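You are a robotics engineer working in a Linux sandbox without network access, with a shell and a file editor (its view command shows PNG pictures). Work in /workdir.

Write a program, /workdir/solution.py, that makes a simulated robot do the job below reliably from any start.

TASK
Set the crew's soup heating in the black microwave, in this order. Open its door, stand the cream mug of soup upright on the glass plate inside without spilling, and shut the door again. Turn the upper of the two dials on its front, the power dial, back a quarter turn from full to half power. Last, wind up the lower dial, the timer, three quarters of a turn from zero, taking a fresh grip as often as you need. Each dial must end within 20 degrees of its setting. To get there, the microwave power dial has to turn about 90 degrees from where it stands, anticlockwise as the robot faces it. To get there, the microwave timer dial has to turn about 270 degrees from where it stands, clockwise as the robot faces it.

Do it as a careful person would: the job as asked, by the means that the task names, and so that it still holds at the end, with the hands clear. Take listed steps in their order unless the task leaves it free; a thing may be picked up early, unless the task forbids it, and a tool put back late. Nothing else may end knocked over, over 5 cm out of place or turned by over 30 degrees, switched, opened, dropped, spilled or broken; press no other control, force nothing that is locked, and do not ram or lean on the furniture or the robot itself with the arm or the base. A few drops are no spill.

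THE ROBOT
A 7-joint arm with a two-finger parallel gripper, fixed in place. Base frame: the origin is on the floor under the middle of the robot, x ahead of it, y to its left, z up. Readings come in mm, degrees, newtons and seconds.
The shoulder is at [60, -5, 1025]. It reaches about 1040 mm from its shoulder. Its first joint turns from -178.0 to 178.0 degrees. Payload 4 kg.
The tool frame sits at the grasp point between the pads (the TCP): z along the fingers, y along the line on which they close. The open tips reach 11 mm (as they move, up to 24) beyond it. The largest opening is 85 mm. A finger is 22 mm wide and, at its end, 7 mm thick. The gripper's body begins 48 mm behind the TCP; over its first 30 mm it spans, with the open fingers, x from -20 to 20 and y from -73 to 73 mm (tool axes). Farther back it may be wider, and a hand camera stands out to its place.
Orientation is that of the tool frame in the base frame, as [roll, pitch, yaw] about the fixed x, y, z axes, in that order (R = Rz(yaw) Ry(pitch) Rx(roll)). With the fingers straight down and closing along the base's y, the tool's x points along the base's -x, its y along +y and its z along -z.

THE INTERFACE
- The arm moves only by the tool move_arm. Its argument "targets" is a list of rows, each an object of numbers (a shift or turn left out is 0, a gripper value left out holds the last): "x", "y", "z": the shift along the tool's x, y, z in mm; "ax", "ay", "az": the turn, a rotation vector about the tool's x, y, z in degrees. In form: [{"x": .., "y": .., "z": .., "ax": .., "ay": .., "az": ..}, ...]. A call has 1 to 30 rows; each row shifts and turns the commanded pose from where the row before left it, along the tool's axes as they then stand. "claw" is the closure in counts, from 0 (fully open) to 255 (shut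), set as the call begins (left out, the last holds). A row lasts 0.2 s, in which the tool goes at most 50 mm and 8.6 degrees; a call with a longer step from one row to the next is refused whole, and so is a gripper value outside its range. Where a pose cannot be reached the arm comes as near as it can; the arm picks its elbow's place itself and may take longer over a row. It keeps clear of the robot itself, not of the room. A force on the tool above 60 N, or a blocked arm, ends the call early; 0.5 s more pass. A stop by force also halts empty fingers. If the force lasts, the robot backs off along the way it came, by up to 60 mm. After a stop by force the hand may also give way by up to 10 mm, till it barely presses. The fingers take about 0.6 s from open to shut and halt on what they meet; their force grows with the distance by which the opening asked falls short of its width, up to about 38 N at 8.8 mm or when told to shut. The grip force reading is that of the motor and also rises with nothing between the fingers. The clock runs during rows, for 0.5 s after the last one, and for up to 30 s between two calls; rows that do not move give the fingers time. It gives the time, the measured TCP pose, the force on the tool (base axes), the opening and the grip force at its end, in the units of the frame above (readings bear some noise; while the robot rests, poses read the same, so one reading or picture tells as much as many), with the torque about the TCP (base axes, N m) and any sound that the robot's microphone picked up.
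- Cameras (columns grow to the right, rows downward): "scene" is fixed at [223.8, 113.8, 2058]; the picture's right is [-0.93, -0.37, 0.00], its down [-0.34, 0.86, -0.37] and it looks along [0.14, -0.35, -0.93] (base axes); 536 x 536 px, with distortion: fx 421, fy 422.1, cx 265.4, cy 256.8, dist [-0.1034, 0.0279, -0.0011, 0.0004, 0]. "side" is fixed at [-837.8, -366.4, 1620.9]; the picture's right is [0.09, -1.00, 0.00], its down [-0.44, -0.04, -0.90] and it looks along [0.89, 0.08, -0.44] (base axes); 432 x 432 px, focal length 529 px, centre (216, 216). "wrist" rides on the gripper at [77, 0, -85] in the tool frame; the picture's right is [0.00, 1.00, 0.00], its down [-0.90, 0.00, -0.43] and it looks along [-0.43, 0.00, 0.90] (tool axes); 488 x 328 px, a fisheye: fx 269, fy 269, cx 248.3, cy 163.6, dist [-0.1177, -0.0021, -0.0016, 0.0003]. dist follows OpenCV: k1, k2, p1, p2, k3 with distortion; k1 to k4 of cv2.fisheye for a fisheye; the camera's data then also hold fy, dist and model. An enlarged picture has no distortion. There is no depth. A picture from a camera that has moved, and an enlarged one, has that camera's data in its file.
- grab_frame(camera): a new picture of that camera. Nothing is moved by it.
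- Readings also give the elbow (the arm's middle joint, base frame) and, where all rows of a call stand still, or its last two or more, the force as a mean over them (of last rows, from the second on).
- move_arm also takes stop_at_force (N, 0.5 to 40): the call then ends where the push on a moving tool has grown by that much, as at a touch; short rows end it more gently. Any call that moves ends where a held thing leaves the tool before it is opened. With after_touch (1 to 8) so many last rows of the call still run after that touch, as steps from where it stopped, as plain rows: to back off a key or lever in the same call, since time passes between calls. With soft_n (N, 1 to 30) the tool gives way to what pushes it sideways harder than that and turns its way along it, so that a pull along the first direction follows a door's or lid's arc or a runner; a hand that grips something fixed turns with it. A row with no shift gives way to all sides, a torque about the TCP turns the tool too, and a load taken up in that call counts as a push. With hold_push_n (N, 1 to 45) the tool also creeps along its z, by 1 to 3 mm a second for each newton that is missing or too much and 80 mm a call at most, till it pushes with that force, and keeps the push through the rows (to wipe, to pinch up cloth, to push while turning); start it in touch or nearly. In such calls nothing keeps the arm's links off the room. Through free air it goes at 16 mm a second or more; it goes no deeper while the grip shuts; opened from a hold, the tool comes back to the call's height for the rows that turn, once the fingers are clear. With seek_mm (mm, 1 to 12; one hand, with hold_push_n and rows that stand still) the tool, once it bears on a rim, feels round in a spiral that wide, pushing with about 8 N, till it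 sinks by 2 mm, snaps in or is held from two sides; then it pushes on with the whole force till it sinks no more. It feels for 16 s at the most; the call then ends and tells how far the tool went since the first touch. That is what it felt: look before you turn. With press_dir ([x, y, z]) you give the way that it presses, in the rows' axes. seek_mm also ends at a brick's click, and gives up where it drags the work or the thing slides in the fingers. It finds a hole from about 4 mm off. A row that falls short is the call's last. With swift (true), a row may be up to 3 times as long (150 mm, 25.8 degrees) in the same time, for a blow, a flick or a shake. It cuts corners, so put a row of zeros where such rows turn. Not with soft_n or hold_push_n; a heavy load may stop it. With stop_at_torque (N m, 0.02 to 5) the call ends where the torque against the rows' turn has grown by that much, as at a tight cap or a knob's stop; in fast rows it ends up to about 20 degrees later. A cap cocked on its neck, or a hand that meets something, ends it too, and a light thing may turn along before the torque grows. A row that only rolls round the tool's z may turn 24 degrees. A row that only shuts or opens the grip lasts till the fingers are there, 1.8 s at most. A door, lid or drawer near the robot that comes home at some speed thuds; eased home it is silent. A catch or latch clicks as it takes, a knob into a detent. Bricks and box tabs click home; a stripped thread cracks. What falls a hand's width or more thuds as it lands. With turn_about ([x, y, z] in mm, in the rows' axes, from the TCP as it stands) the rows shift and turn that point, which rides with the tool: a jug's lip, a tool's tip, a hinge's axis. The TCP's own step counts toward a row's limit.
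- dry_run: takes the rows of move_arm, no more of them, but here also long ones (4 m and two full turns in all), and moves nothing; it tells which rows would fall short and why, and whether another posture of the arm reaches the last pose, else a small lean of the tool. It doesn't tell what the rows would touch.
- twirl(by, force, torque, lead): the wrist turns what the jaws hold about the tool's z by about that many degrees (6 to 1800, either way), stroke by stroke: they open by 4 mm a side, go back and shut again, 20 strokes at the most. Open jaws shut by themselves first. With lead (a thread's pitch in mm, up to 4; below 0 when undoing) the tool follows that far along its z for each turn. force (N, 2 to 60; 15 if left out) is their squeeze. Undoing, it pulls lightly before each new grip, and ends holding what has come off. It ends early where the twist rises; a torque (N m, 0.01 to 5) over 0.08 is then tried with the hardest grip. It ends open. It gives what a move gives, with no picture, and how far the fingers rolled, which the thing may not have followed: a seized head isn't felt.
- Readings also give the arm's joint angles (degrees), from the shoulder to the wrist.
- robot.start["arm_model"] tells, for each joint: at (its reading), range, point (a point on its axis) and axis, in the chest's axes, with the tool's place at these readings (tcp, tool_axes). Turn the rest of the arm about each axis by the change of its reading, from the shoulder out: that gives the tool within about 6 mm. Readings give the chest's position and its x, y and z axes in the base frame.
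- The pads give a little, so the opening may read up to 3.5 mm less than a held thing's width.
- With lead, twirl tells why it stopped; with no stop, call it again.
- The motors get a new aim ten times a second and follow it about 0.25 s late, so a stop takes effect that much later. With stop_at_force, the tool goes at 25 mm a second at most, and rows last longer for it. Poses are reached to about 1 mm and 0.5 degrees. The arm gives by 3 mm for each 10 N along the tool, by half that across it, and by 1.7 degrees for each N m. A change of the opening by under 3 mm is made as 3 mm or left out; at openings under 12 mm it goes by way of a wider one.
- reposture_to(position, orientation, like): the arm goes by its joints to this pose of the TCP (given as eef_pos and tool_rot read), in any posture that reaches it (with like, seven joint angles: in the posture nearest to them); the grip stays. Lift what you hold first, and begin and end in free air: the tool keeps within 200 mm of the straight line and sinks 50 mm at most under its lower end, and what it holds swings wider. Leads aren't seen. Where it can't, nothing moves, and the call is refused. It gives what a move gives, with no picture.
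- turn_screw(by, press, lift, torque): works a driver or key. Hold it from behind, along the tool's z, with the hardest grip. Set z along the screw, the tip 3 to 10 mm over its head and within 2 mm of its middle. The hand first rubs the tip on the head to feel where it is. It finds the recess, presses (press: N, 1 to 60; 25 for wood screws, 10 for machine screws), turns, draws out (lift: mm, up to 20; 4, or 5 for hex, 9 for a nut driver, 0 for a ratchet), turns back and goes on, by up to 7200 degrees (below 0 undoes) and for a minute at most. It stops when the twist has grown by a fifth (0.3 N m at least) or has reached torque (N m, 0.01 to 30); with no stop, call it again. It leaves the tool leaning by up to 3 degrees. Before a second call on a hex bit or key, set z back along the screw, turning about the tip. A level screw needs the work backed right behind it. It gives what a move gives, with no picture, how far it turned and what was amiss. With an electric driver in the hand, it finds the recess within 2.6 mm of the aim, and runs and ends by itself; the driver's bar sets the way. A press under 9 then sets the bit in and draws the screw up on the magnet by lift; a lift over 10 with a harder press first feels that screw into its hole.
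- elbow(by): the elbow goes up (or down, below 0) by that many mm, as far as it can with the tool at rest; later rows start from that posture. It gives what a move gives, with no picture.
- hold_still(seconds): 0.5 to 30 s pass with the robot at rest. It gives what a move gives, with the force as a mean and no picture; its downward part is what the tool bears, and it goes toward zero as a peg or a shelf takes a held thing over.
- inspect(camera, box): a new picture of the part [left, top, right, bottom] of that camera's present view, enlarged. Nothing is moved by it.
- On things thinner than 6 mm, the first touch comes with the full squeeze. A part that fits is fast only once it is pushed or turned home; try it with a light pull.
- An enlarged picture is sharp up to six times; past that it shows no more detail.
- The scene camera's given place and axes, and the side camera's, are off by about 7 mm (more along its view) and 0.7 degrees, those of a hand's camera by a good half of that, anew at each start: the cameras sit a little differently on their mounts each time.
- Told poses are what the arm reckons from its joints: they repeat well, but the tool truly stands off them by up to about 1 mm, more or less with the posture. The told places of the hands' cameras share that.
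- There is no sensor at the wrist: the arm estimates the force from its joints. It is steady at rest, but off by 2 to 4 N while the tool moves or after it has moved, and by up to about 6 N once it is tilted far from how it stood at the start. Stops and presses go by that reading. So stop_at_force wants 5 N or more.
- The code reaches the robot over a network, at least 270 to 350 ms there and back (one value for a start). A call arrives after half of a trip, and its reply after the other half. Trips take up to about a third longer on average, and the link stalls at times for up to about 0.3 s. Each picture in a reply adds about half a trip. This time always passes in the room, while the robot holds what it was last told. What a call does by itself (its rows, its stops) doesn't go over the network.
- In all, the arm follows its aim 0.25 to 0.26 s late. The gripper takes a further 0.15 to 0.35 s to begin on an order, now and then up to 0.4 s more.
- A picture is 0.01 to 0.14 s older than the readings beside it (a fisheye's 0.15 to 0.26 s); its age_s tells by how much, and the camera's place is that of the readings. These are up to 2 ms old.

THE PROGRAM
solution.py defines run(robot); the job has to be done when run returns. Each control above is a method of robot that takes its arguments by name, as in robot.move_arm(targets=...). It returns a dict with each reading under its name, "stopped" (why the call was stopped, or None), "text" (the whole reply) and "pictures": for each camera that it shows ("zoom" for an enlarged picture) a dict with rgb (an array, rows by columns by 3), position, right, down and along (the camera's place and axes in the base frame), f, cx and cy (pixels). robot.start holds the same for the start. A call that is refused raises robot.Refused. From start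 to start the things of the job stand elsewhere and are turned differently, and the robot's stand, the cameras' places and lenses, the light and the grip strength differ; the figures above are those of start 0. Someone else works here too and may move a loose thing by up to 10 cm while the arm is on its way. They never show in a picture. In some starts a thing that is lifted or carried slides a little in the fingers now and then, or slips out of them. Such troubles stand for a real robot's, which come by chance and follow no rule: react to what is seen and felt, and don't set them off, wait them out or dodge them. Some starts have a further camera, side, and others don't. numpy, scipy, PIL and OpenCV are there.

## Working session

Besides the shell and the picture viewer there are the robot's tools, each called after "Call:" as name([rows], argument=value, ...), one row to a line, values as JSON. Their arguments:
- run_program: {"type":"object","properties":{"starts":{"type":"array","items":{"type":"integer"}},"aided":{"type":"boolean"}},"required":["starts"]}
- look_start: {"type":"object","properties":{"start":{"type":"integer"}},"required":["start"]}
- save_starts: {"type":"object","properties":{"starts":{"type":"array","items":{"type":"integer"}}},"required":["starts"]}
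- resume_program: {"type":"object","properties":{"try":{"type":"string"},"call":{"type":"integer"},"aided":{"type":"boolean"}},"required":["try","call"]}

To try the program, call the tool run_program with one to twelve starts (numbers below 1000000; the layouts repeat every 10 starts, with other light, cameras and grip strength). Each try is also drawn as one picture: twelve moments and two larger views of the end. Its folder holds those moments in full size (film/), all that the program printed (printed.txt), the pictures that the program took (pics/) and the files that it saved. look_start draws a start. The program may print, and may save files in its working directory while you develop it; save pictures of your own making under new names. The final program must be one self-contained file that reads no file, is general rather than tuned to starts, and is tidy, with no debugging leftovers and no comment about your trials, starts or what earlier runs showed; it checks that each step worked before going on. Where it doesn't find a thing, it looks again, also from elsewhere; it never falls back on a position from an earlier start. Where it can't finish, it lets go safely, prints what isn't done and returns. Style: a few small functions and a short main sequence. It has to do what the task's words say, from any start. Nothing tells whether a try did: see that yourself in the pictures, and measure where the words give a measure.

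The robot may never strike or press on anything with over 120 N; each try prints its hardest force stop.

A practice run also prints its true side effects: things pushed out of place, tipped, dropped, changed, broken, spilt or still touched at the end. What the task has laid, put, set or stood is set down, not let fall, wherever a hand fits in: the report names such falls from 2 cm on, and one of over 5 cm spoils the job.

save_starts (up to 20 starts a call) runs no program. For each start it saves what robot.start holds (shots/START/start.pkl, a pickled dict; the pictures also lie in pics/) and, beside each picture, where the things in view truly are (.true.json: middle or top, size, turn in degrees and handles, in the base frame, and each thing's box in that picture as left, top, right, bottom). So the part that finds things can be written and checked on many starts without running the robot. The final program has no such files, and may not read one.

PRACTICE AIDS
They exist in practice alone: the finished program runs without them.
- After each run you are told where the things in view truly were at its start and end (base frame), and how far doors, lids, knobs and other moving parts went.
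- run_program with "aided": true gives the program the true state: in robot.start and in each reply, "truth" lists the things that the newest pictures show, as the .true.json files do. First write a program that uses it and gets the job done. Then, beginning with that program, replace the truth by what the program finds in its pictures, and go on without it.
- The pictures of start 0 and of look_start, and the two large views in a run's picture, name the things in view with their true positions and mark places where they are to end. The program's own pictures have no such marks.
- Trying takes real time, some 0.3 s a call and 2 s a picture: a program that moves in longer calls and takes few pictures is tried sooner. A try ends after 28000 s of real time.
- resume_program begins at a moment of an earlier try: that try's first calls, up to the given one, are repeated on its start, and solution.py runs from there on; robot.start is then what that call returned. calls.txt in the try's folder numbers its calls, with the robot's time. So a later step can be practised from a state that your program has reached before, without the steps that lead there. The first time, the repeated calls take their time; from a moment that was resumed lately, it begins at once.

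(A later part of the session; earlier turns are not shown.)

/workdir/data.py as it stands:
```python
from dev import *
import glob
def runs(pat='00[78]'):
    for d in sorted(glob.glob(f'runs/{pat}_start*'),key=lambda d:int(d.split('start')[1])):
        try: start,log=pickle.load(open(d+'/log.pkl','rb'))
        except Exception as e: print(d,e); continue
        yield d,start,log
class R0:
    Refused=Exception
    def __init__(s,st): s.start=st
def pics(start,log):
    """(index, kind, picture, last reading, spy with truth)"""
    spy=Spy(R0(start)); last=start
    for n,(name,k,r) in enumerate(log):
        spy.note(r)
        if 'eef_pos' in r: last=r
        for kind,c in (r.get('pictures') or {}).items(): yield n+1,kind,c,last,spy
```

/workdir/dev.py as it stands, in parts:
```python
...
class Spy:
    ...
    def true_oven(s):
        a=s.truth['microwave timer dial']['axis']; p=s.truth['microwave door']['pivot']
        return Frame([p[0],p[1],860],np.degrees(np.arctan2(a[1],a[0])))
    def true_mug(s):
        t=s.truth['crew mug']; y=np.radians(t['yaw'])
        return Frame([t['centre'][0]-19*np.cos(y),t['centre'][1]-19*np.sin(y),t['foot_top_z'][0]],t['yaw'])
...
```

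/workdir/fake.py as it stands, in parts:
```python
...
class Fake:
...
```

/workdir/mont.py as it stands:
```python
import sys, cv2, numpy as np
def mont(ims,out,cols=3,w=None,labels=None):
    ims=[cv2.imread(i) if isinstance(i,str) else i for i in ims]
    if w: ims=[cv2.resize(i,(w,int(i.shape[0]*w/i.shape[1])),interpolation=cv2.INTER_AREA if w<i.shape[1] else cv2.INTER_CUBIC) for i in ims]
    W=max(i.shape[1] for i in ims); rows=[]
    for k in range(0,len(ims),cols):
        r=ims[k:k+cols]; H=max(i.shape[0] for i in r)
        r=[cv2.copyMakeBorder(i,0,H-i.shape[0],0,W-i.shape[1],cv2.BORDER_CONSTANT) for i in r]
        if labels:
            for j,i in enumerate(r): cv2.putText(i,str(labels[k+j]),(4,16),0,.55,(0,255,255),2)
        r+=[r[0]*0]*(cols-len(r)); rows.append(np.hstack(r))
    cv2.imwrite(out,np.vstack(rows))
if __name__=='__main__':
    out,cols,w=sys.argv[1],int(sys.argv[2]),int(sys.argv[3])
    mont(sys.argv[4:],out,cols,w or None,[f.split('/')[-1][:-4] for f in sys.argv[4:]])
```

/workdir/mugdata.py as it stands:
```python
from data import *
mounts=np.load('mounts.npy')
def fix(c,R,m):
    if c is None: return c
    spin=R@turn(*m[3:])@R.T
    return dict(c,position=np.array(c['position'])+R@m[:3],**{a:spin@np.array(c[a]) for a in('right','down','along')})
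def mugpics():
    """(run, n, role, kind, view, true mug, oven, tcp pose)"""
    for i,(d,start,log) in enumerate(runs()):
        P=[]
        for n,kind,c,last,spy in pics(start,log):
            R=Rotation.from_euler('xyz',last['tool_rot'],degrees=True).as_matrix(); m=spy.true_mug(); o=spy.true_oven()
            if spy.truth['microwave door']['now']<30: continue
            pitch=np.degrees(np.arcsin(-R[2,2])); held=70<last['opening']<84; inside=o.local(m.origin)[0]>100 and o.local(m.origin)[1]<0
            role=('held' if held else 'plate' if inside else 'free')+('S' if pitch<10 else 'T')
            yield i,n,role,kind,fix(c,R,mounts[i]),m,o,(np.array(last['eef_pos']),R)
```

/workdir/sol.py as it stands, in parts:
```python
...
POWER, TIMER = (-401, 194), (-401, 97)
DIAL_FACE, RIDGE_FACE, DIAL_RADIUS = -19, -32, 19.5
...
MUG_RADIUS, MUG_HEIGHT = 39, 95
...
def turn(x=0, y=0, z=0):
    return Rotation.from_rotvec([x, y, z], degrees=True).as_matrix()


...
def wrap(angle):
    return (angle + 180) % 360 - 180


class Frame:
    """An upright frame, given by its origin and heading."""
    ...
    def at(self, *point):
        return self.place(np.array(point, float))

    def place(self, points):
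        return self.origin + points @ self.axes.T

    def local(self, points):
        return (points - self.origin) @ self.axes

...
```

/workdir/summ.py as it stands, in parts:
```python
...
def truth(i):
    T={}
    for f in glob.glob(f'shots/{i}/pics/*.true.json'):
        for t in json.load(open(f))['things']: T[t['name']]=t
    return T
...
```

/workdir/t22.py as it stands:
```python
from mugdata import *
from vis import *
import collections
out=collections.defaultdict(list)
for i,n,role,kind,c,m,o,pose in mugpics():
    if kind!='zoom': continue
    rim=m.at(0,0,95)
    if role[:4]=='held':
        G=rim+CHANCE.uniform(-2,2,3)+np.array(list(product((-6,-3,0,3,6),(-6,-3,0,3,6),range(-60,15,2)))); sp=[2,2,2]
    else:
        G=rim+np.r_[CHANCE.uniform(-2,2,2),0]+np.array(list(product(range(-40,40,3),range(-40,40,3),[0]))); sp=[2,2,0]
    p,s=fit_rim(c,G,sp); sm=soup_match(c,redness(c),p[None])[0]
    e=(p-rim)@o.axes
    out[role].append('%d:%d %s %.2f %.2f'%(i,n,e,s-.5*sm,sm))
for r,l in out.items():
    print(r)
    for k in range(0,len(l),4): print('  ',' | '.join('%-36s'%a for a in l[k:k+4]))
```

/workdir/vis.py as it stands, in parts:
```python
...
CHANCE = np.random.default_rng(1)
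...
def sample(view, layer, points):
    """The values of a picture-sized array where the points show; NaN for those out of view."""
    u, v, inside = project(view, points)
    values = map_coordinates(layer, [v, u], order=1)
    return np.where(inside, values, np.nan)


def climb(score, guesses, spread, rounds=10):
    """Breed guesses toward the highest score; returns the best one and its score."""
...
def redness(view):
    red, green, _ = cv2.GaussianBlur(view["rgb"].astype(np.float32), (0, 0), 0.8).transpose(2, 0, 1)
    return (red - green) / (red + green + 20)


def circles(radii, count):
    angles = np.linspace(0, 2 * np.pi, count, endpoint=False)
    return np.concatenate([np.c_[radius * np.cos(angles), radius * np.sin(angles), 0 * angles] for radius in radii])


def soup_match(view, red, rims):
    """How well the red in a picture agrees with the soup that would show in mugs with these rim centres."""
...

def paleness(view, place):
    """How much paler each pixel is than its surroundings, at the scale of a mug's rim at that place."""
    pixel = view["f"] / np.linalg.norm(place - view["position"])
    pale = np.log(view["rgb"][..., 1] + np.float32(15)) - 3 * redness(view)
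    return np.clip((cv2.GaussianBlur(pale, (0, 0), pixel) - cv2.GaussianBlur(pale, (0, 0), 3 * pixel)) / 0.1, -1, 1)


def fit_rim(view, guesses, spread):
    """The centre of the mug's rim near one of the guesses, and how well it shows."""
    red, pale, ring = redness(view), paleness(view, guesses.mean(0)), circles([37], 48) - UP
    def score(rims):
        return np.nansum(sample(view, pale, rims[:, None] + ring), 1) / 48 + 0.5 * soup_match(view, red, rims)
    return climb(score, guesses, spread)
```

```bash
cd /workdir && python3 - <<'E'
s=open('vis.py').read()
a=s.index('def paleness'); b=s.index('def fit_rim')
s=s[:a]+'''def paleness(view, place):
    """From 0 to 1, how far each pixel is part of a pale line as thin as a mug's rim at that place."""
    pixel = view["f"] / np.linalg.norm(place - view["position"])
    pale = cv2.GaussianBlur(np.log(view["rgb"][..., 1] + np.float32(15)) - 3 * redness(view), (0, 0), 0.7 * pixel)
    ridge = cv2.morphologyEx(pale, cv2.MORPH_TOPHAT, np.ones((int(4 * pixel) * 2 + 1,) * 2))
    return ridge / (ridge + 0.15)


'''+s[b:]
open('vis.py','w').write(s)
E
time python3 t22.py
```

```text
freeT
   0:27 [1.2 1.5 0. ] 0.68 0.87         | 0:30 [1.4 1.2 0. ] 0.75 0.88         | 0:47 [2.2 0.3 0. ] 0.76 0.82         | 1:27 [0.  1.6 0. ] 0.69 0.85        
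   1:30 [1.2 0.3 0. ] 0.72 0.91         | 1:43 [-0.3  0.7  0. ] 0.74 0.83      | 2:28 [ 2.4 -2.   0. ] 0.74 0.54      | 2:34 [ 1.4 -0.3  0. ] 0.77 0.90     
   2:51 [ 1.9 -1.   0. ] 0.75 0.88      | 3:27 [1.2 1.  0. ] 0.77 0.88         | 3:30 [1.7 0.9 0. ] 0.72 0.89         | 3:43 [ 0.8 -0.4  0. ] 0.72 0.85     
   4:31 [-0.3 -0.3  0. ] 0.74 0.86      | 4:34 [ 0.1 -0.4  0. ] 0.75 0.90      | 4:47 [-1.4  0.3  0. ] 0.77 0.85      | 4:50 [-1.5  0.5  0. ] 0.73 0.87     
   4:63 [-0.2 -0.   0. ] 0.76 0.90      | 5:27 [-1.8  0.4  0. ] 0.72 0.76      | 5:33 [1.2 0.4 0. ] 0.73 0.90         | 5:46 [ 0.6 -0.7  0. ] 0.67 0.90     
   6:28 [-0.2 -0.3  0. ] 0.69 0.62      | 6:34 [ 1.5 -1.1  0. ] 0.73 0.92      | 6:47 [0.9 0.9 0. ] 0.70 0.87         | 7:28 [0.1 0.2 0. ] 0.71 0.90        
   7:33 [1.  0.5 0. ] 0.74 0.90         | 7:46 [ 1.6 -0.6  0. ] 0.68 0.80      | 8:26 [-0.3  0.7  0. ] 0.71 0.62      | 8:29 [0.6 1.3 0. ] 0.76 0.93        
   8:42 [ 2.6 -0.1  0. ] 0.77 0.84      | 9:27 [-0.  -0.4  0. ] 0.48 0.82      | 9:31 [ 1.3 -1.   0. ] 0.73 0.90      | 9:45 [-0.4  0.8  0. ] 0.74 0.85     
   9:48 [-0.5  0.3  0. ] 0.73 0.90      | 9:61 [-0.8  0.4  0. ] 0.75 0.90     
heldT
   0:34 [1.9 1.6 2.6] 0.56 0.89         | 0:36 [1.1 2.4 2.7] 0.56 0.89         | 0:42 [ 5.8 -0.2  9.8] 0.63 0.78      | 1:34 [0.4 2.3 0.4] 0.47 0.83        
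   1:36 [1.  1.9 1. ] 0.46 0.83         | 1:38 [2.1 0.6 3.8] 0.48 0.72         | 2:38 [2.2 1.  2.5] 0.56 0.87         | 2:40 [2.1 0.5 2.1] 0.55 0.88        
   2:46 [2.7 0.4 1.4] 0.48 0.80         | 3:34 [2.6 1.7 0. ] 0.39 0.75         | 3:36 [1.8 1.5 1.4] 0.42 0.79         | 3:38 [ 2.5 -0.1  1.3] 0.43 0.70     
   4:38 [0.5 0.7 1.6] 0.54 0.86         | 4:40 [0.1 1.1 1.8] 0.52 0.89         | 4:42 [0.6 0.4 2.6] 0.54 0.82         | 4:54 [1.  1.1 3.6] 0.36 0.66        
   4:56 [ 1.9 -0.2  2.8] 0.37 0.69      | 4:58 [-0.5  0.9 -1.3] 0.41 0.75      | 5:37 [1.3 0.9 1.5] 0.40 0.71         | 5:39 [1.6 0.8 3. ] 0.38 0.73        
   5:41 [ 3.1 -2.   6.6] 0.38 0.71      | 6:38 [2.5 0.3 1.8] 0.48 0.81         | 6:40 [2.6 0.6 2.7] 0.48 0.81         | 6:42 [ 0.3 -1.1  3.4] 0.52 0.74     
   7:37 [1.4 1.6 0.3] 0.42 0.79         | 7:39 [2.  1.6 0.1] 0.40 0.81         | 7:41 [2.6 2.7 1.6] 0.37 0.70         | 8:33 [1.3 2.4 0.5] 0.54 0.82        
   8:35 [1.6 2.6 0.2] 0.51 0.84         | 8:37 [ 4.9 -0.3  3. ] 0.56 0.77      | 9:35 [1.1 1.  0.5] 0.48 0.81         | 9:37 [1.4 1.  0.8] 0.47 0.84        
   9:40 [-1.2 -0.6  2.1] 0.52 0.79      | 9:52 [ 0.3 -1.6  6.5] 0.36 0.72      | 9:54 [ 0.8 -1.5  4. ] 0.38 0.75      | 9:56 [-0.2  0.4  1. ] 0.42 0.75     
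freeS
   0:52 [ 0.9 -0.6  0. ] 0.68 0.23      | 1:48 [-1.1  0.9  0. ] 0.69 0.75      | 2:56 [-0.8 -0.8  0. ] 0.69 0.44      | 3:48 [-0.2 -0.5  0. ] 0.70 0.75     
   4:68 [-1.1  0.3  0. ] 0.69 0.71      | 5:52 [-0.7 -0.1  0. ] 0.73 0.73      | 6:53 [-1.  -0.5  0. ] 0.69 0.65      | 7:51 [-0.3 -0.3  0. ] 0.72 0.66     
   8:47 [ 1.2 -1.4  0. ] 0.70 0.56      | 9:67 [-1.2  0.5  0. ] 0.67 0.68     
heldS
   0:56 [-4.2 -1.2  2.2] 0.71 0.19      | 0:58 [-2.2 -0.5  2.3] 0.77 0.25      | 0:60 [-1.7 -2.3  3.3] 0.60 0.25      | 1:52 [-5.2 -0.6  1.2] 0.70 0.11     
   1:54 [-3.6  0.   1.9] 0.79 0.00      | 1:56 [-2.9 -1.5  1.3] 0.53 0.00      | 2:60 [-3.7 -1.8  1.5] 0.72 0.33      | 2:62 [-1.7 -1.   0.8] 0.77 0.25     
   2:64 [-2.2 -2.6  1.4] 0.56 0.25      | 3:52 [-2.  -1.4  1.2] 0.74 0.00      | 3:54 [-2.8 -0.7  1.5] 0.78 0.00      | 3:56 [-2.  -2.1  1. ] 0.53 0.00     
   4:72 [-2.6  0.2  1.4] 0.75 0.00      | 4:74 [-1.7 -0.3  2.4] 0.57 0.73      | 5:56 [-2.1 -2.3  0.4] 0.74 0.00      | 5:58 [-2.7 -1.5  0.5] 0.79 0.00     
   5:60 [-0.6 -3.3 -0.2] 0.52 0.00      | 6:57 [-1.9 -1.2  1.1] 0.75 0.00      | 6:59 [-2.1 -1.2  0.4] 0.79 0.00      | 6:61 [-0.5 -1.6  1.4] 0.52 0.00     
   7:55 [-0.9 -1.1  2.1] 0.74 0.00      | 7:57 [-1.7 -0.7  1.8] 0.79 0.00      | 7:59 [-0.8 -2.4  2.2] 0.53 0.00      | 8:51 [-1.6  0.1  1.4] 0.74 0.00     
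   8:53 [-0.8 -0.4  2. ] 0.79 0.00      | 8:55 [ 0.4 -1.5  1.1] 0.52 0.00      | 9:71 [-2.4 -0.7  2.2] 0.74 0.00      | 9:73 [-2.5 -0.7  1.9] 0.78 0.00     
   9:75 [-2.9 -2.5  2. ] 0.50 0.00     
plateS
   0:65 [ 7.1 -0.9  0. ] 0.46 0.00      | 1:61 [ 9.  -0.2  0. ] 0.44 0.00      | 2:69 [ 5.3 -1.9  0. ] 0.48 0.00      | 3:61 [ 6.6 -1.   0. ] 0.42 0.00     
   5:65 [ 3.6 -2.2  0. ] 0.43 0.00      | 6:66 [ 3.7 -1.4  0. ] 0.48 0.00      | 7:64 [ 7.9 -1.7  0. ] 0.48 0.00      | 8:60 [ 4.7 -2.4  0. ] 0.45 0.00     
   9:80 [11.9  1.1  0. ] 0.43 0.00     
real	0m12.139s
user	0m11.566s
sys	0m0.740s
```

```bash
cd /workdir && cat >> vis.py <<'E'


def handle_heading(view, rim):
    """The heading of the handle: a spoke of the rim's colour with other colours on both sides."""
    tones = np.log(cv2.GaussianBlur(view["rgb"].astype(np.float32), (0, 0), 2) + 15) @ [[1, 0, 0], [-1, -1, 0.25], [0, 1, 0]]
    cream = [np.nanmedian(sample(view, tones[..., k], rim + circles([37], 48))) for k in range(3)]
    unlike = np.linalg.norm(tones - cream, axis=2)
    spoke = np.array([[(r, y, z) for r, z in ((50, -12), (55, -13), (60, -14), (65, -17), (70, -22))] for y in (-12, -3, 3, 12)], float)
    headings = np.arange(-180, 180, 2)
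    left, *middle, right = np.moveaxis(sample(view, unlike, rim + np.array([spoke @ turn(z=a).T for a in headings])), 1, 0)
    score = np.nansum(np.clip(np.minimum(left, right) - np.mean(middle, 0), -0.05, 0.1), 1)
    score = np.convolve(np.r_[score[-2:], score, score[:2]], np.ones(5) / 5, "valid")
    return headings[score.argmax()], score.max(), score[np.abs(wrap(headings - headings[score.argmax()])) > 25].max()
E
cat > t23.py <<'E'
from mugdata import *
from vis import *
l=[]
for i,n,role,kind,c,m,o,pose in mugpics():
    if kind!='zoom' or role[:4]!='free': continue
    rim=m.at(0,0,95)
    h,s,s2=handle_heading(c,rim+np.r_[CHANCE.uniform(-1.5,1.5,2),0]); d=rim-c['position']
    l.append('%d:%d%s p%.0f e%4.0f %.2f %.2f'%(i,n,role[-1],np.degrees(np.arcsin(-d[2]/np.linalg.norm(d))),wrap(h-m.yaw),s,s2))
for k in range(0,len(l),5): print('  ',' | '.join('%-28s'%a for a in l[k:k+5]))
E
time python3 t23.py
```

```text
   0:27T p64 e 103 0.37 0.28    | 0:30T p85 e  -3 0.12 0.07    | 0:47T p87 e   0 0.38 0.05    | 0:52S p38 e -74 0.16 0.06    | 1:27T p58 e   1 0.35 0.05   
   1:30T p89 e  -1 0.43 0.06    | 1:43T p88 e   1 0.41 0.13    | 1:48S p47 e -79 0.12 0.06    | 2:28T p44 e  -1 0.06 0.02    | 2:34T p86 e   1 0.40 0.04   
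   2:51T p86 e   0 0.32 0.02    | 2:56S p39 e -52 0.13 0.06    | 3:27T p87 e  -1 0.42 0.03    | 3:30T p78 e   1 0.43 0.10    | 3:43T p79 e 120 0.23 0.18   
   3:48S p47 e -48 0.11 0.06    | 4:31T p56 e   2 0.36 0.07    | 4:34T p82 e   2 0.45 0.05    | 4:47T p81 e   0 0.39 0.05    | 4:50T p79 e   2 0.23 0.01   
   4:63T p79 e  -1 0.47 0.04    | 4:68S p46 e  -1 0.11 0.09    | 5:27T p69 e   2 0.16 0.08    | 5:33T p79 e  -2 0.38 0.07    | 5:46T p79 e 121 0.24 0.18   
   5:52S p47 e -47 0.08 0.05    | 6:28T p64 e   2 0.39 0.05    | 6:34T p89 e   0 0.40 0.03    | 6:47T p90 e   0 0.48 0.06    | 6:53S p46 e   2 0.26 0.06   
   7:28T p70 e   1 0.27 0.04    | 7:33T p79 e  -1 0.34 0.05    | 7:46T p79 e   0 0.31 0.20    | 7:51S p46 e-160 0.06 0.05    | 8:26T p67 e  -1 0.33 0.05   
   8:29T p90 e  -3 0.43 0.02    | 8:42T p89 e   0 0.42 0.07    | 8:47S p45 e -66 0.07 0.07    | 9:27T p55 e   3 0.17 0.06    | 9:31T p88 e   1 0.40 0.10   
   9:45T p88 e   2 0.42 0.06    | 9:48T p79 e   2 0.41 0.06    | 9:61T p79 e   2 0.43 0.03    | 9:67S p46 e   0 0.16 0.11   
real	0m1.838s
user	0m1.703s
sys	0m0.309s
```

```bash
cd /workdir && cat > t24.py <<'E'
from mugdata import *
from vis import *
from mont import mont
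ims=[]
for i,n,role,kind,view,m,o,pose in mugpics():
    if (i,n) in((0,27),(0,30),(3,43),(5,46),(7,46),(9,27)):
        rim=m.at(0,0,95)
        tones = np.log(cv2.GaussianBlur(view["rgb"].astype(np.float32), (0, 0), 2) + 15) @ [[1, 0, 0], [-1, -1, 0.25], [0, 1, 0]]
        cream = [np.nanmedian(sample(view, tones[..., k], rim + circles([37], 48))) for k in range(3)]
        unlike = np.linalg.norm(tones - cream, axis=2)
        ims+=[view['rgb'][...,::-1].copy()]+[cv2.applyColorMap(np.clip(a*255,0,255).astype(np.uint8),cv2.COLORMAP_JET) for a in (unlike/.4,(tones[...,0]-cream[0])/.4+.5,(tones[...,1]-cream[1])/.6+.5,(tones[...,2]-cream[2])/.4+.5)]
mont(ims,'v/w.png',5,280)
E
python3 t24.py
```

```text
(no output)
```

View /workdir/v/w.png

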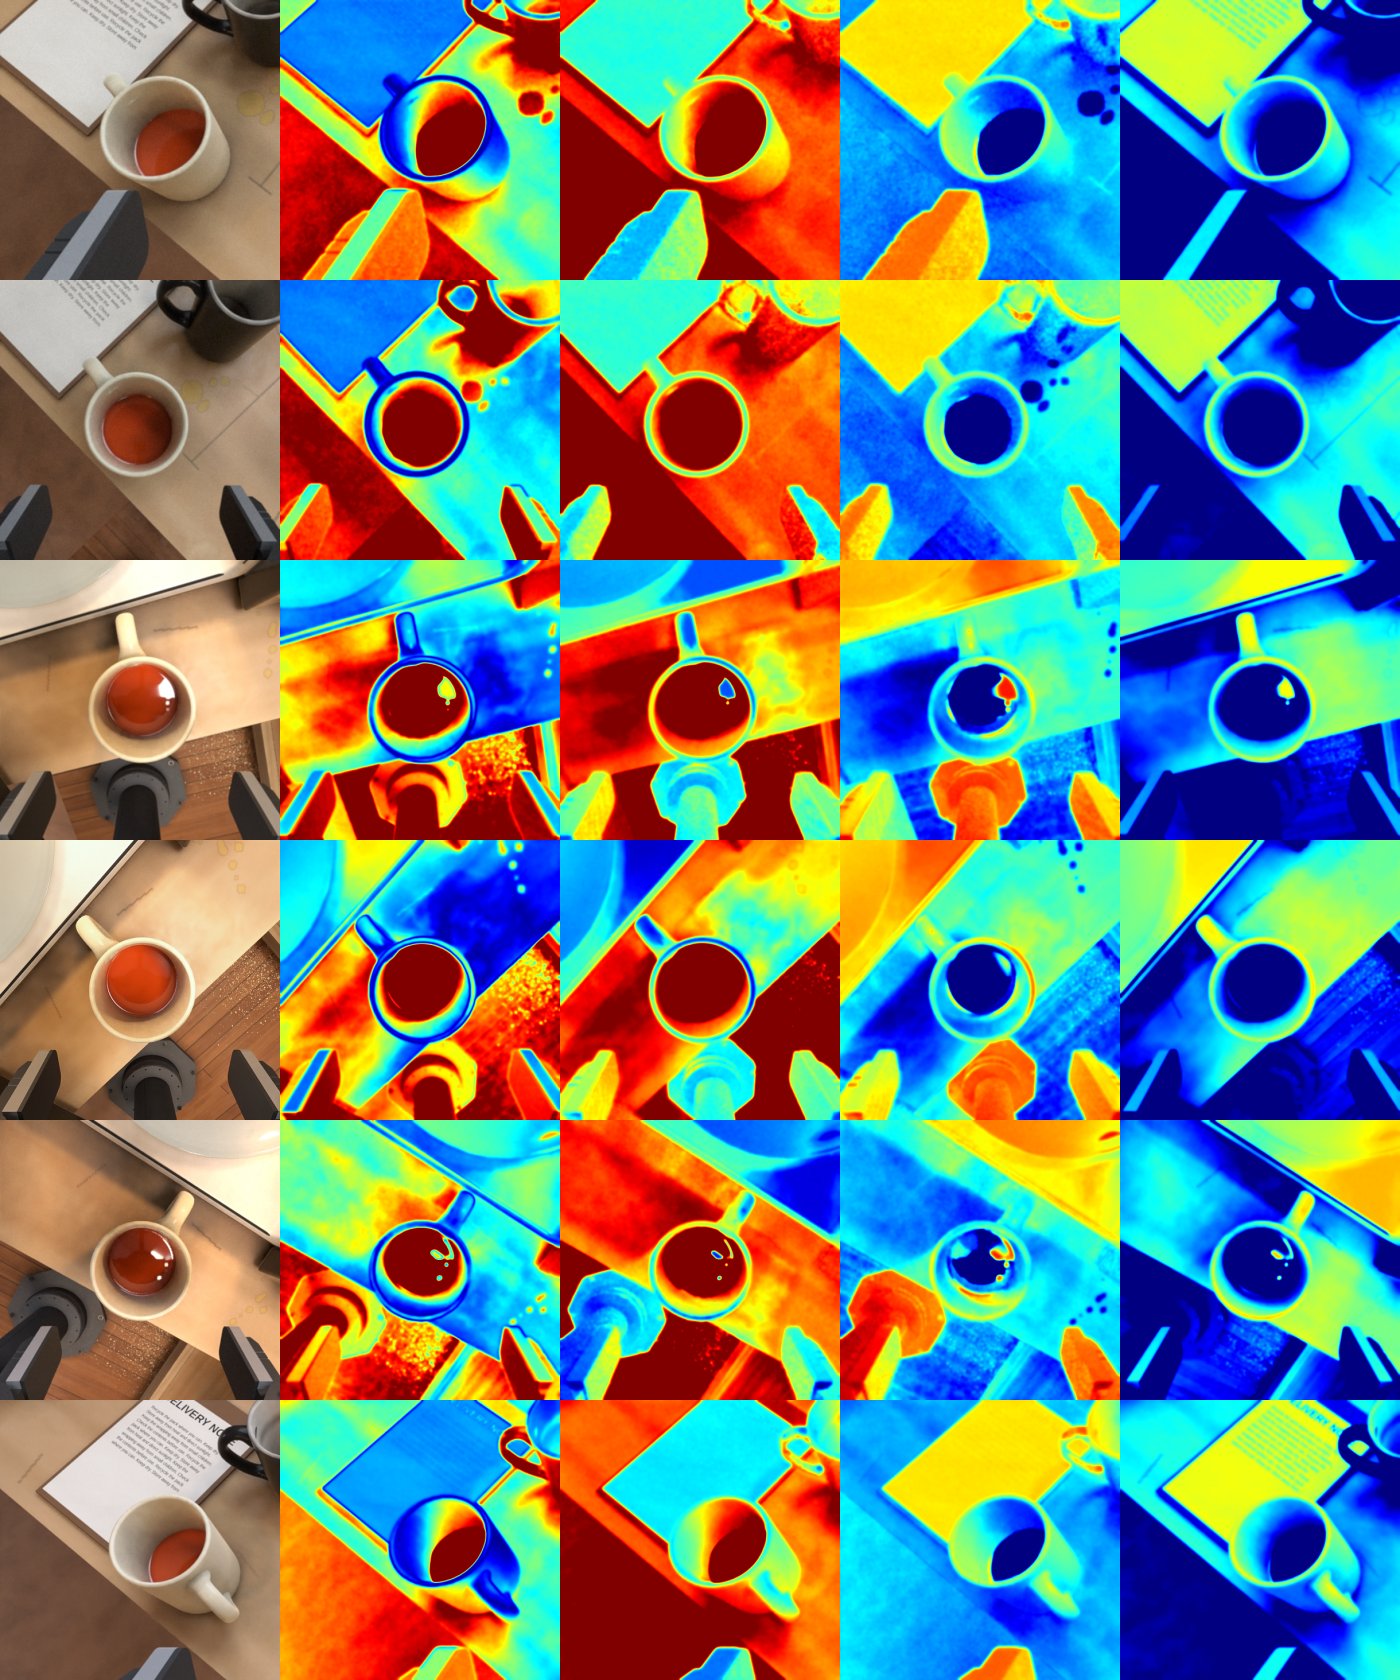

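```bash
cd /workdir && python3 - <<'E'
s=open('vis.py').read()
a=s.index('def handle_heading')
s=s[:a]+'''def handle_heading(view, rim):
    """The heading of the handle: a spoke about as pale as the rim that stands out from both its sides."""
    tones = np.log(cv2.GaussianBlur(view["rgb"].astype(np.float32), (0, 0), 2) + 15) @ [[1, 0, 0], [-1, -0.7, 0.3], [0, 0.7, 0]]
    spoke = np.array([[(r, y, z) for r, z in ((48, -12), (53, -13), (58, -14), (63, -16), (68, -20))] for y in (-11, -3, 3, 11)], float)
    headings = np.arange(-180, 180, 2)
    spokes, cream = (np.stack([sample(view, tones[..., k], rim + points) for k in range(3)], -1)
                     for points in (np.stack([spoke @ turn(z=a).T for a in headings], 1), circles([37], 48)))
    middle = spokes[1:3].mean(0)
    relief = np.sqrt(np.clip(((middle - spokes[0]) * (middle - spokes[3])).sum(-1), 0, 0.01))
    unlike = np.linalg.norm(middle - np.nanmedian(cream, 0), axis=-1)
    score = np.nansum(relief * np.clip(2 - unlike / 0.15, 0, 1), 1)
    score = np.convolve(np.r_[score[-2:], score, score[:2]], np.ones(5) / 5, "valid")
    return headings[score.argmax()], score.max(), score[np.abs(wrap(headings - headings[score.argmax()])) > 25].max()
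'''
open('vis.py','w').write(s)
E
time python3 t23.py
```

```text
   0:27T p64 e 103 0.28 0.27    | 0:30T p85 e  -3 0.37 0.15    | 0:47T p87 e   0 0.44 0.17    | 0:52S p38 e  54 0.19 0.12    | 1:27T p58 e   1 0.37 0.09   
   1:30T p89 e  -1 0.44 0.09    | 1:43T p88 e  -1 0.42 0.19    | 1:48S p47 e  -1 0.26 0.18    | 2:28T p44 e   1 0.30 0.10    | 2:34T p86 e   1 0.43 0.08   
   2:51T p86 e   0 0.44 0.10    | 2:56S p39 e   0 0.20 0.16    | 3:27T p87 e  -1 0.44 0.04    | 3:30T p78 e   1 0.45 0.20    | 3:43T p79 e  -2 0.44 0.26   
   3:48S p47 e   2 0.20 0.16    | 4:31T p56 e   2 0.42 0.11    | 4:34T p82 e   2 0.42 0.06    | 4:47T p81 e   2 0.42 0.11    | 4:50T p79 e   2 0.44 0.18   
   4:63T p79 e  -1 0.44 0.19    | 4:68S p46 e  -1 0.19 0.08    | 5:27T p69 e   2 0.46 0.11    | 5:33T p79 e  -2 0.46 0.07    | 5:46T p79 e  -1 0.46 0.24   
   5:52S p47 e  55 0.20 0.15    | 6:28T p64 e   2 0.41 0.08    | 6:34T p89 e   0 0.42 0.09    | 6:47T p90 e   0 0.45 0.15    | 6:53S p46 e   0 0.30 0.11   
   7:28T p70 e   1 0.43 0.16    | 7:33T p79 e  -1 0.44 0.09    | 7:46T p79 e   0 0.48 0.24    | 7:51S p46 e   0 0.28 0.19    | 8:26T p67 e  -1 0.44 0.15   
   8:29T p90 e  -3 0.44 0.08    | 8:42T p89 e   0 0.46 0.23    | 8:47S p45 e   0 0.29 0.19    | 9:27T p55 e   3 0.43 0.23    | 9:31T p88 e   3 0.42 0.20   
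   9:45T p88 e   2 0.43 0.16    | 9:48T p79 e   2 0.44 0.23    | 9:61T p79 e   2 0.44 0.17    | 9:67S p46 e   0 0.16 0.10   
real	0m1.457s
user	0m1.426s
sys	0m0.228s
```

```bash
cd /workdir && cat >> vis.py <<'E'


def spot_soup(view, oven):
    """The rim centres of up to three places on the bench where a picture seems to show a mug of soup."""
    grid = np.array(list(product(range(-110, 330, 7), range(-480, 1000, 7), [MUG_HEIGHT])), float)
    rims = oven.place(grid[(grid[:, 0] < -20) | (grid[:, 1] > 20)])
    match, spots = soup_match(view, redness(view), rims), []
    while len(spots) < 3 and match.max() > 0.15:
        spots.append((rims[match.argmax()], match.max()))
        match[np.linalg.norm(rims - spots[-1][0], axis=1) < 80] = 0
    return spots
E
cat > t25.py <<'E'
from mugdata import *
from vis import *
from fake import Fake
for i in range(20):
    f=Fake(i); spy=Spy(f); o=spy.true_oven(); m=spy.true_mug(); t=time.time()
    print(i,*['%.0f(%.2f)'%(np.linalg.norm(p-m.at(0,0,95)),s) for n in('scene',) for p,s in spot_soup(f.start['pictures'][n],o)],end=' | ')
print(time.time()-t)
for i,n,role,kind,c,m,o,pose in mugpics():
    if kind=='wrist': print('%d:%d'%(i,n),*['%.0f(%.2f)'%(np.linalg.norm(p-m.at(0,0,95)),s) for p,s in spot_soup(c,o)],end=' | ')
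E
time python3 t25.py
```

```text
0 11(0.66) | 1 20(0.83) 438(0.47) | 2 14(0.55) | 3 20(0.72) 548(0.24) | 4 15(0.77) | 5 10(0.66) | 6 14(0.70) | 7 1(0.77) | 8 6(0.87) | 9 7(0.92) | 10 7(0.86) | 11 26(0.77) 443(0.38) | 12 32(0.68) | 13 7(0.78) 518(0.33) | 14 23(0.75) | 15 10(0.66) | 16 8(0.46) | 17 13(0.72) | 18 27(0.78) 515(0.25) | 19 23(0.83) | 0.18822336196899414
0:26 4(0.76) | 0:29 3(0.86) | 0:46 6(0.81) | 0:51 4(0.41) | 1:26 4(0.78) | 1:29 4(0.85) | 1:42 4(0.77) | 1:47 5(0.72) | 2:27 3(0.50) | 2:33 3(0.85) | 2:50 2(0.85) | 2:55 6(0.46) | 3:26 3(0.88) | 3:29 5(0.85) | 3:42 3(0.82) | 3:47 5(0.73) | 4:30 4(0.78) | 4:33 3(0.83) | 4:46 3(0.86) | 4:49 3(0.84) | 4:62 1(0.89) | 4:67 6(0.72) | 5:26 5(0.59) | 5:32 4(0.82) | 5:45 4(0.87) | 5:51 6(0.69) | 6:27 8(0.40) | 6:33 4(0.91) | 6:46 4(0.83) | 6:52 5(0.64) | 7:27 1(0.78) | 7:32 1(0.86) | 7:45 2(0.78) | 7:50 5(0.66) | 8:25 1(0.38) | 8:28 1(0.85) | 8:41 4(0.83) | 8:46 6(0.54) | 9:26 3(0.78) | 9:30 3(0.84) | 9:44 2(0.86) | 9:47 2(0.90) | 9:60 2(0.86) | 9:66 6(0.71) | 
real	0m12.505s
user	0m10.783s
sys	0m1.903s
```

```bash
cd /workdir; cat > dialdata.py <<'E'
from mugdata import *
def dialpics():
    for i,(d,start,log) in enumerate(runs()):
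        for n,kind,c,last,spy in pics(start,log):
            R=Rotation.from_euler('xyz',last['tool_rot'],degrees=True).as_matrix(); o=spy.true_oven()
            if kind=='zoom' and abs(R[2,2])<.03 and 25<last['opening']<40:
                z=o.local(np.array(last['eef_pos']))[2]; dial=POWER if z>150 else TIMER
                yield i,n,fix(c,R,mounts[i]),o,dial,spy.truth['microwave %s dial'%('power' if z>150 else 'timer')]['now']
E
cat > t26.py <<'E'
from dialdata import *
from vis import *
from mont import mont
ims=[];L=[]
for i,n,c,o,dial,now in dialpics():
    if i in(0,1,3,7,8,9):
        y,z=np.meshgrid(np.arange(28,-28,-.2),np.arange(28,-28,-.2))
        P=o.place(np.stack([0*y-32,y+dial[0],z+dial[1]],-1))
        ims.append(np.nan_to_num(np.stack([sample(c,c['rgb'][...,k].astype(float),P) for k in(2,1,0)],-1)).astype(np.uint8)); L.append(f'{i}:{n} {now}')
mont(ims,'v/w.png',6,280,L)
E
python3 t26.py
```

```text
(no output)
```

View /workdir/v/w.png

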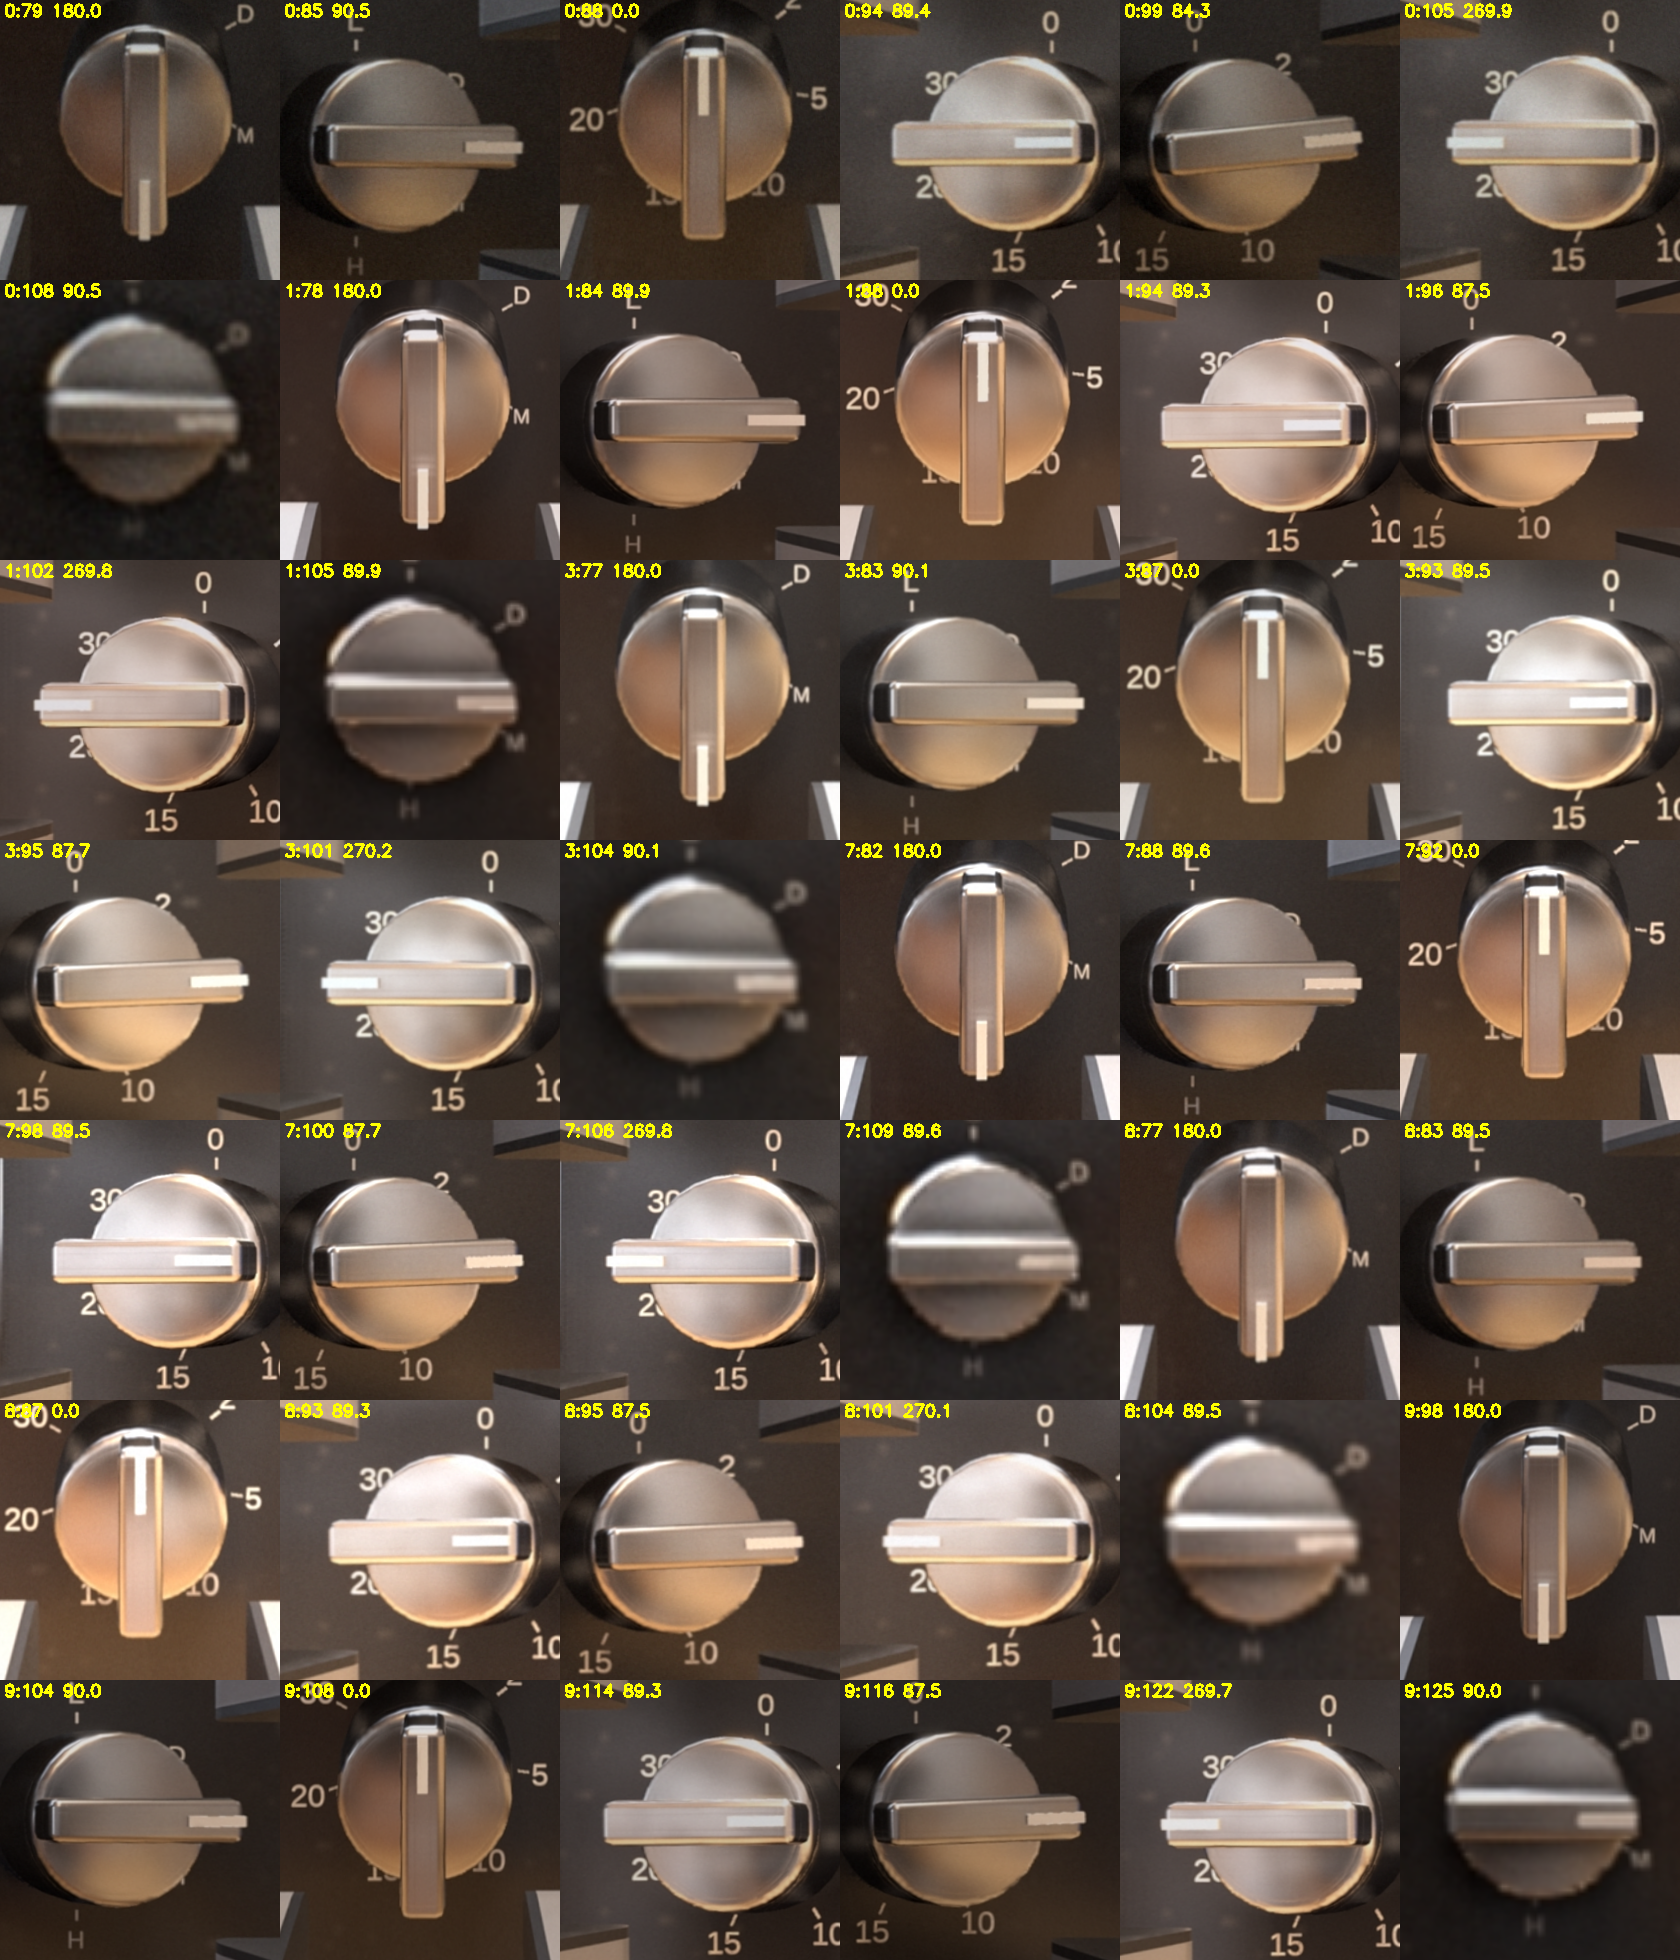

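```bash
cd /workdir && cat >> vis.py <<'E'


def mark_angle(view, oven, dial):
    """The angle of a dial's white mark, clockwise from up, and how clearly it shows."""
    grey = np.log(cv2.GaussianBlur(view["rgb"].astype(np.float32).mean(2), (0, 0), 1.5) + 15)
    ridge = np.array([[(0, across, along) for along in range(-17, 18, 2)] for across in (-2.4, -0.5, 0.5, 2.4)])

    def score(guesses):
        spins = Rotation.from_euler("x", guesses[:, :1], degrees=True).as_matrix()
        centres = np.c_[np.full(len(guesses), RIDGE_FACE), dial + guesses[:, 1:]]
        shades = sample(view, grey, oven.place(centres[:, None, None] + ridge @ spins.swapaxes(1, 2)[:, None]))
        line = np.clip(shades[:, 1:3].min(1) - shades[:, ::3].max(1), -0.15, 0.15)
        flat = np.ptp(shades[:, :, :11], axis=1).clip(0, 0.3).mean(1)
        return np.nan_to_num(line[:, 13:].mean(1) - 0.5 * flat - 0.003 * (guesses[:, 1:] ** 2).sum(1), nan=-1)
    best, clarity = climb(score, np.array(list(product(range(0, 360, 3), *[np.arange(-2, 2.1)] * 2))), [2, 0.5, 0.5])
    return best, clarity
E
cat > t27.py <<'E'
from dialdata import *
from vis import *
l=[]
for i,n,c,o,dial,now in dialpics():
    if c['f']<700: continue
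    o=Frame(o.origin+CHANCE.uniform(-1.5,1.5,3),o.yaw)
    b,s=mark_angle(c,o,dial); l.append('%d:%d %3.0f e%4.0f %.2f'%(i,n,now,wrap(b[0]-now),s))
for k in range(0,len(l),6): print('  ',' | '.join('%-22s'%a for a in l[k:k+6]))
E
time python3 t27.py
```

```text
   0:79 180 e  -0 0.11    | 0:85  90 e  -1 0.13    | 0:88   0 e  -0 0.13    | 0:94  89 e   1 0.12    | 0:99  84 e  -1 0.12    | 0:105 270 e   2 0.10  
   1:78 180 e  -1 0.13    | 1:84  90 e  -0 0.14    | 1:88   0 e  -1 0.14    | 1:94  89 e   0 0.12    | 1:96  88 e  -1 0.13    | 1:102 270 e   1 0.09  
   2:88 180 e  -0 0.11    | 2:94  90 e  -1 0.14    | 2:97   0 e  -0 0.13    | 2:103  89 e  -0 0.11   | 2:108  85 e  -1 0.14   | 2:114 270 e   2 0.12  
   3:77 180 e  -1 0.11    | 3:83  90 e  -2 0.13    | 3:87   0 e   0 0.11    | 3:93  90 e   1 0.11    | 3:95  88 e  -1 0.13    | 3:101 270 e   0 0.10  
   5:82 180 e  -1 0.13    | 5:88  90 e   1 0.13    | 5:92   0 e   0 0.14    | 5:98  89 e  -2 0.13    | 5:100  88 e  -3 0.13   | 5:106 270 e   1 0.09  
   6:83 180 e  -1 0.12    | 6:89  90 e  -2 0.14    | 6:93   0 e   1 0.13    | 6:99  90 e  -1 0.11    | 6:101  88 e  -3 0.13   | 6:107 270 e   1 0.10  
   7:82 180 e  -1 0.12    | 7:88  90 e   0 0.13    | 7:92   0 e  -1 0.13    | 7:98  90 e   0 0.11    | 7:100  88 e  -1 0.12   | 7:106 270 e   1 0.10  
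   8:77 180 e  -1 0.12    | 8:83  90 e  -0 0.13    | 8:87   0 e   1 0.14    | 8:93  89 e   2 0.12    | 8:95  88 e  -2 0.13    | 8:101 270 e   1 0.07  
   9:98 180 e  -0 0.12    | 9:104  90 e  -2 0.13   | 9:108   0 e   0 0.13   | 9:114  89 e   1 0.12   | 9:116  88 e  -1 0.14   | 9:122 270 e   1 0.12  
real	0m5.764s
user	0m5.695s
sys	0m0.260s
```

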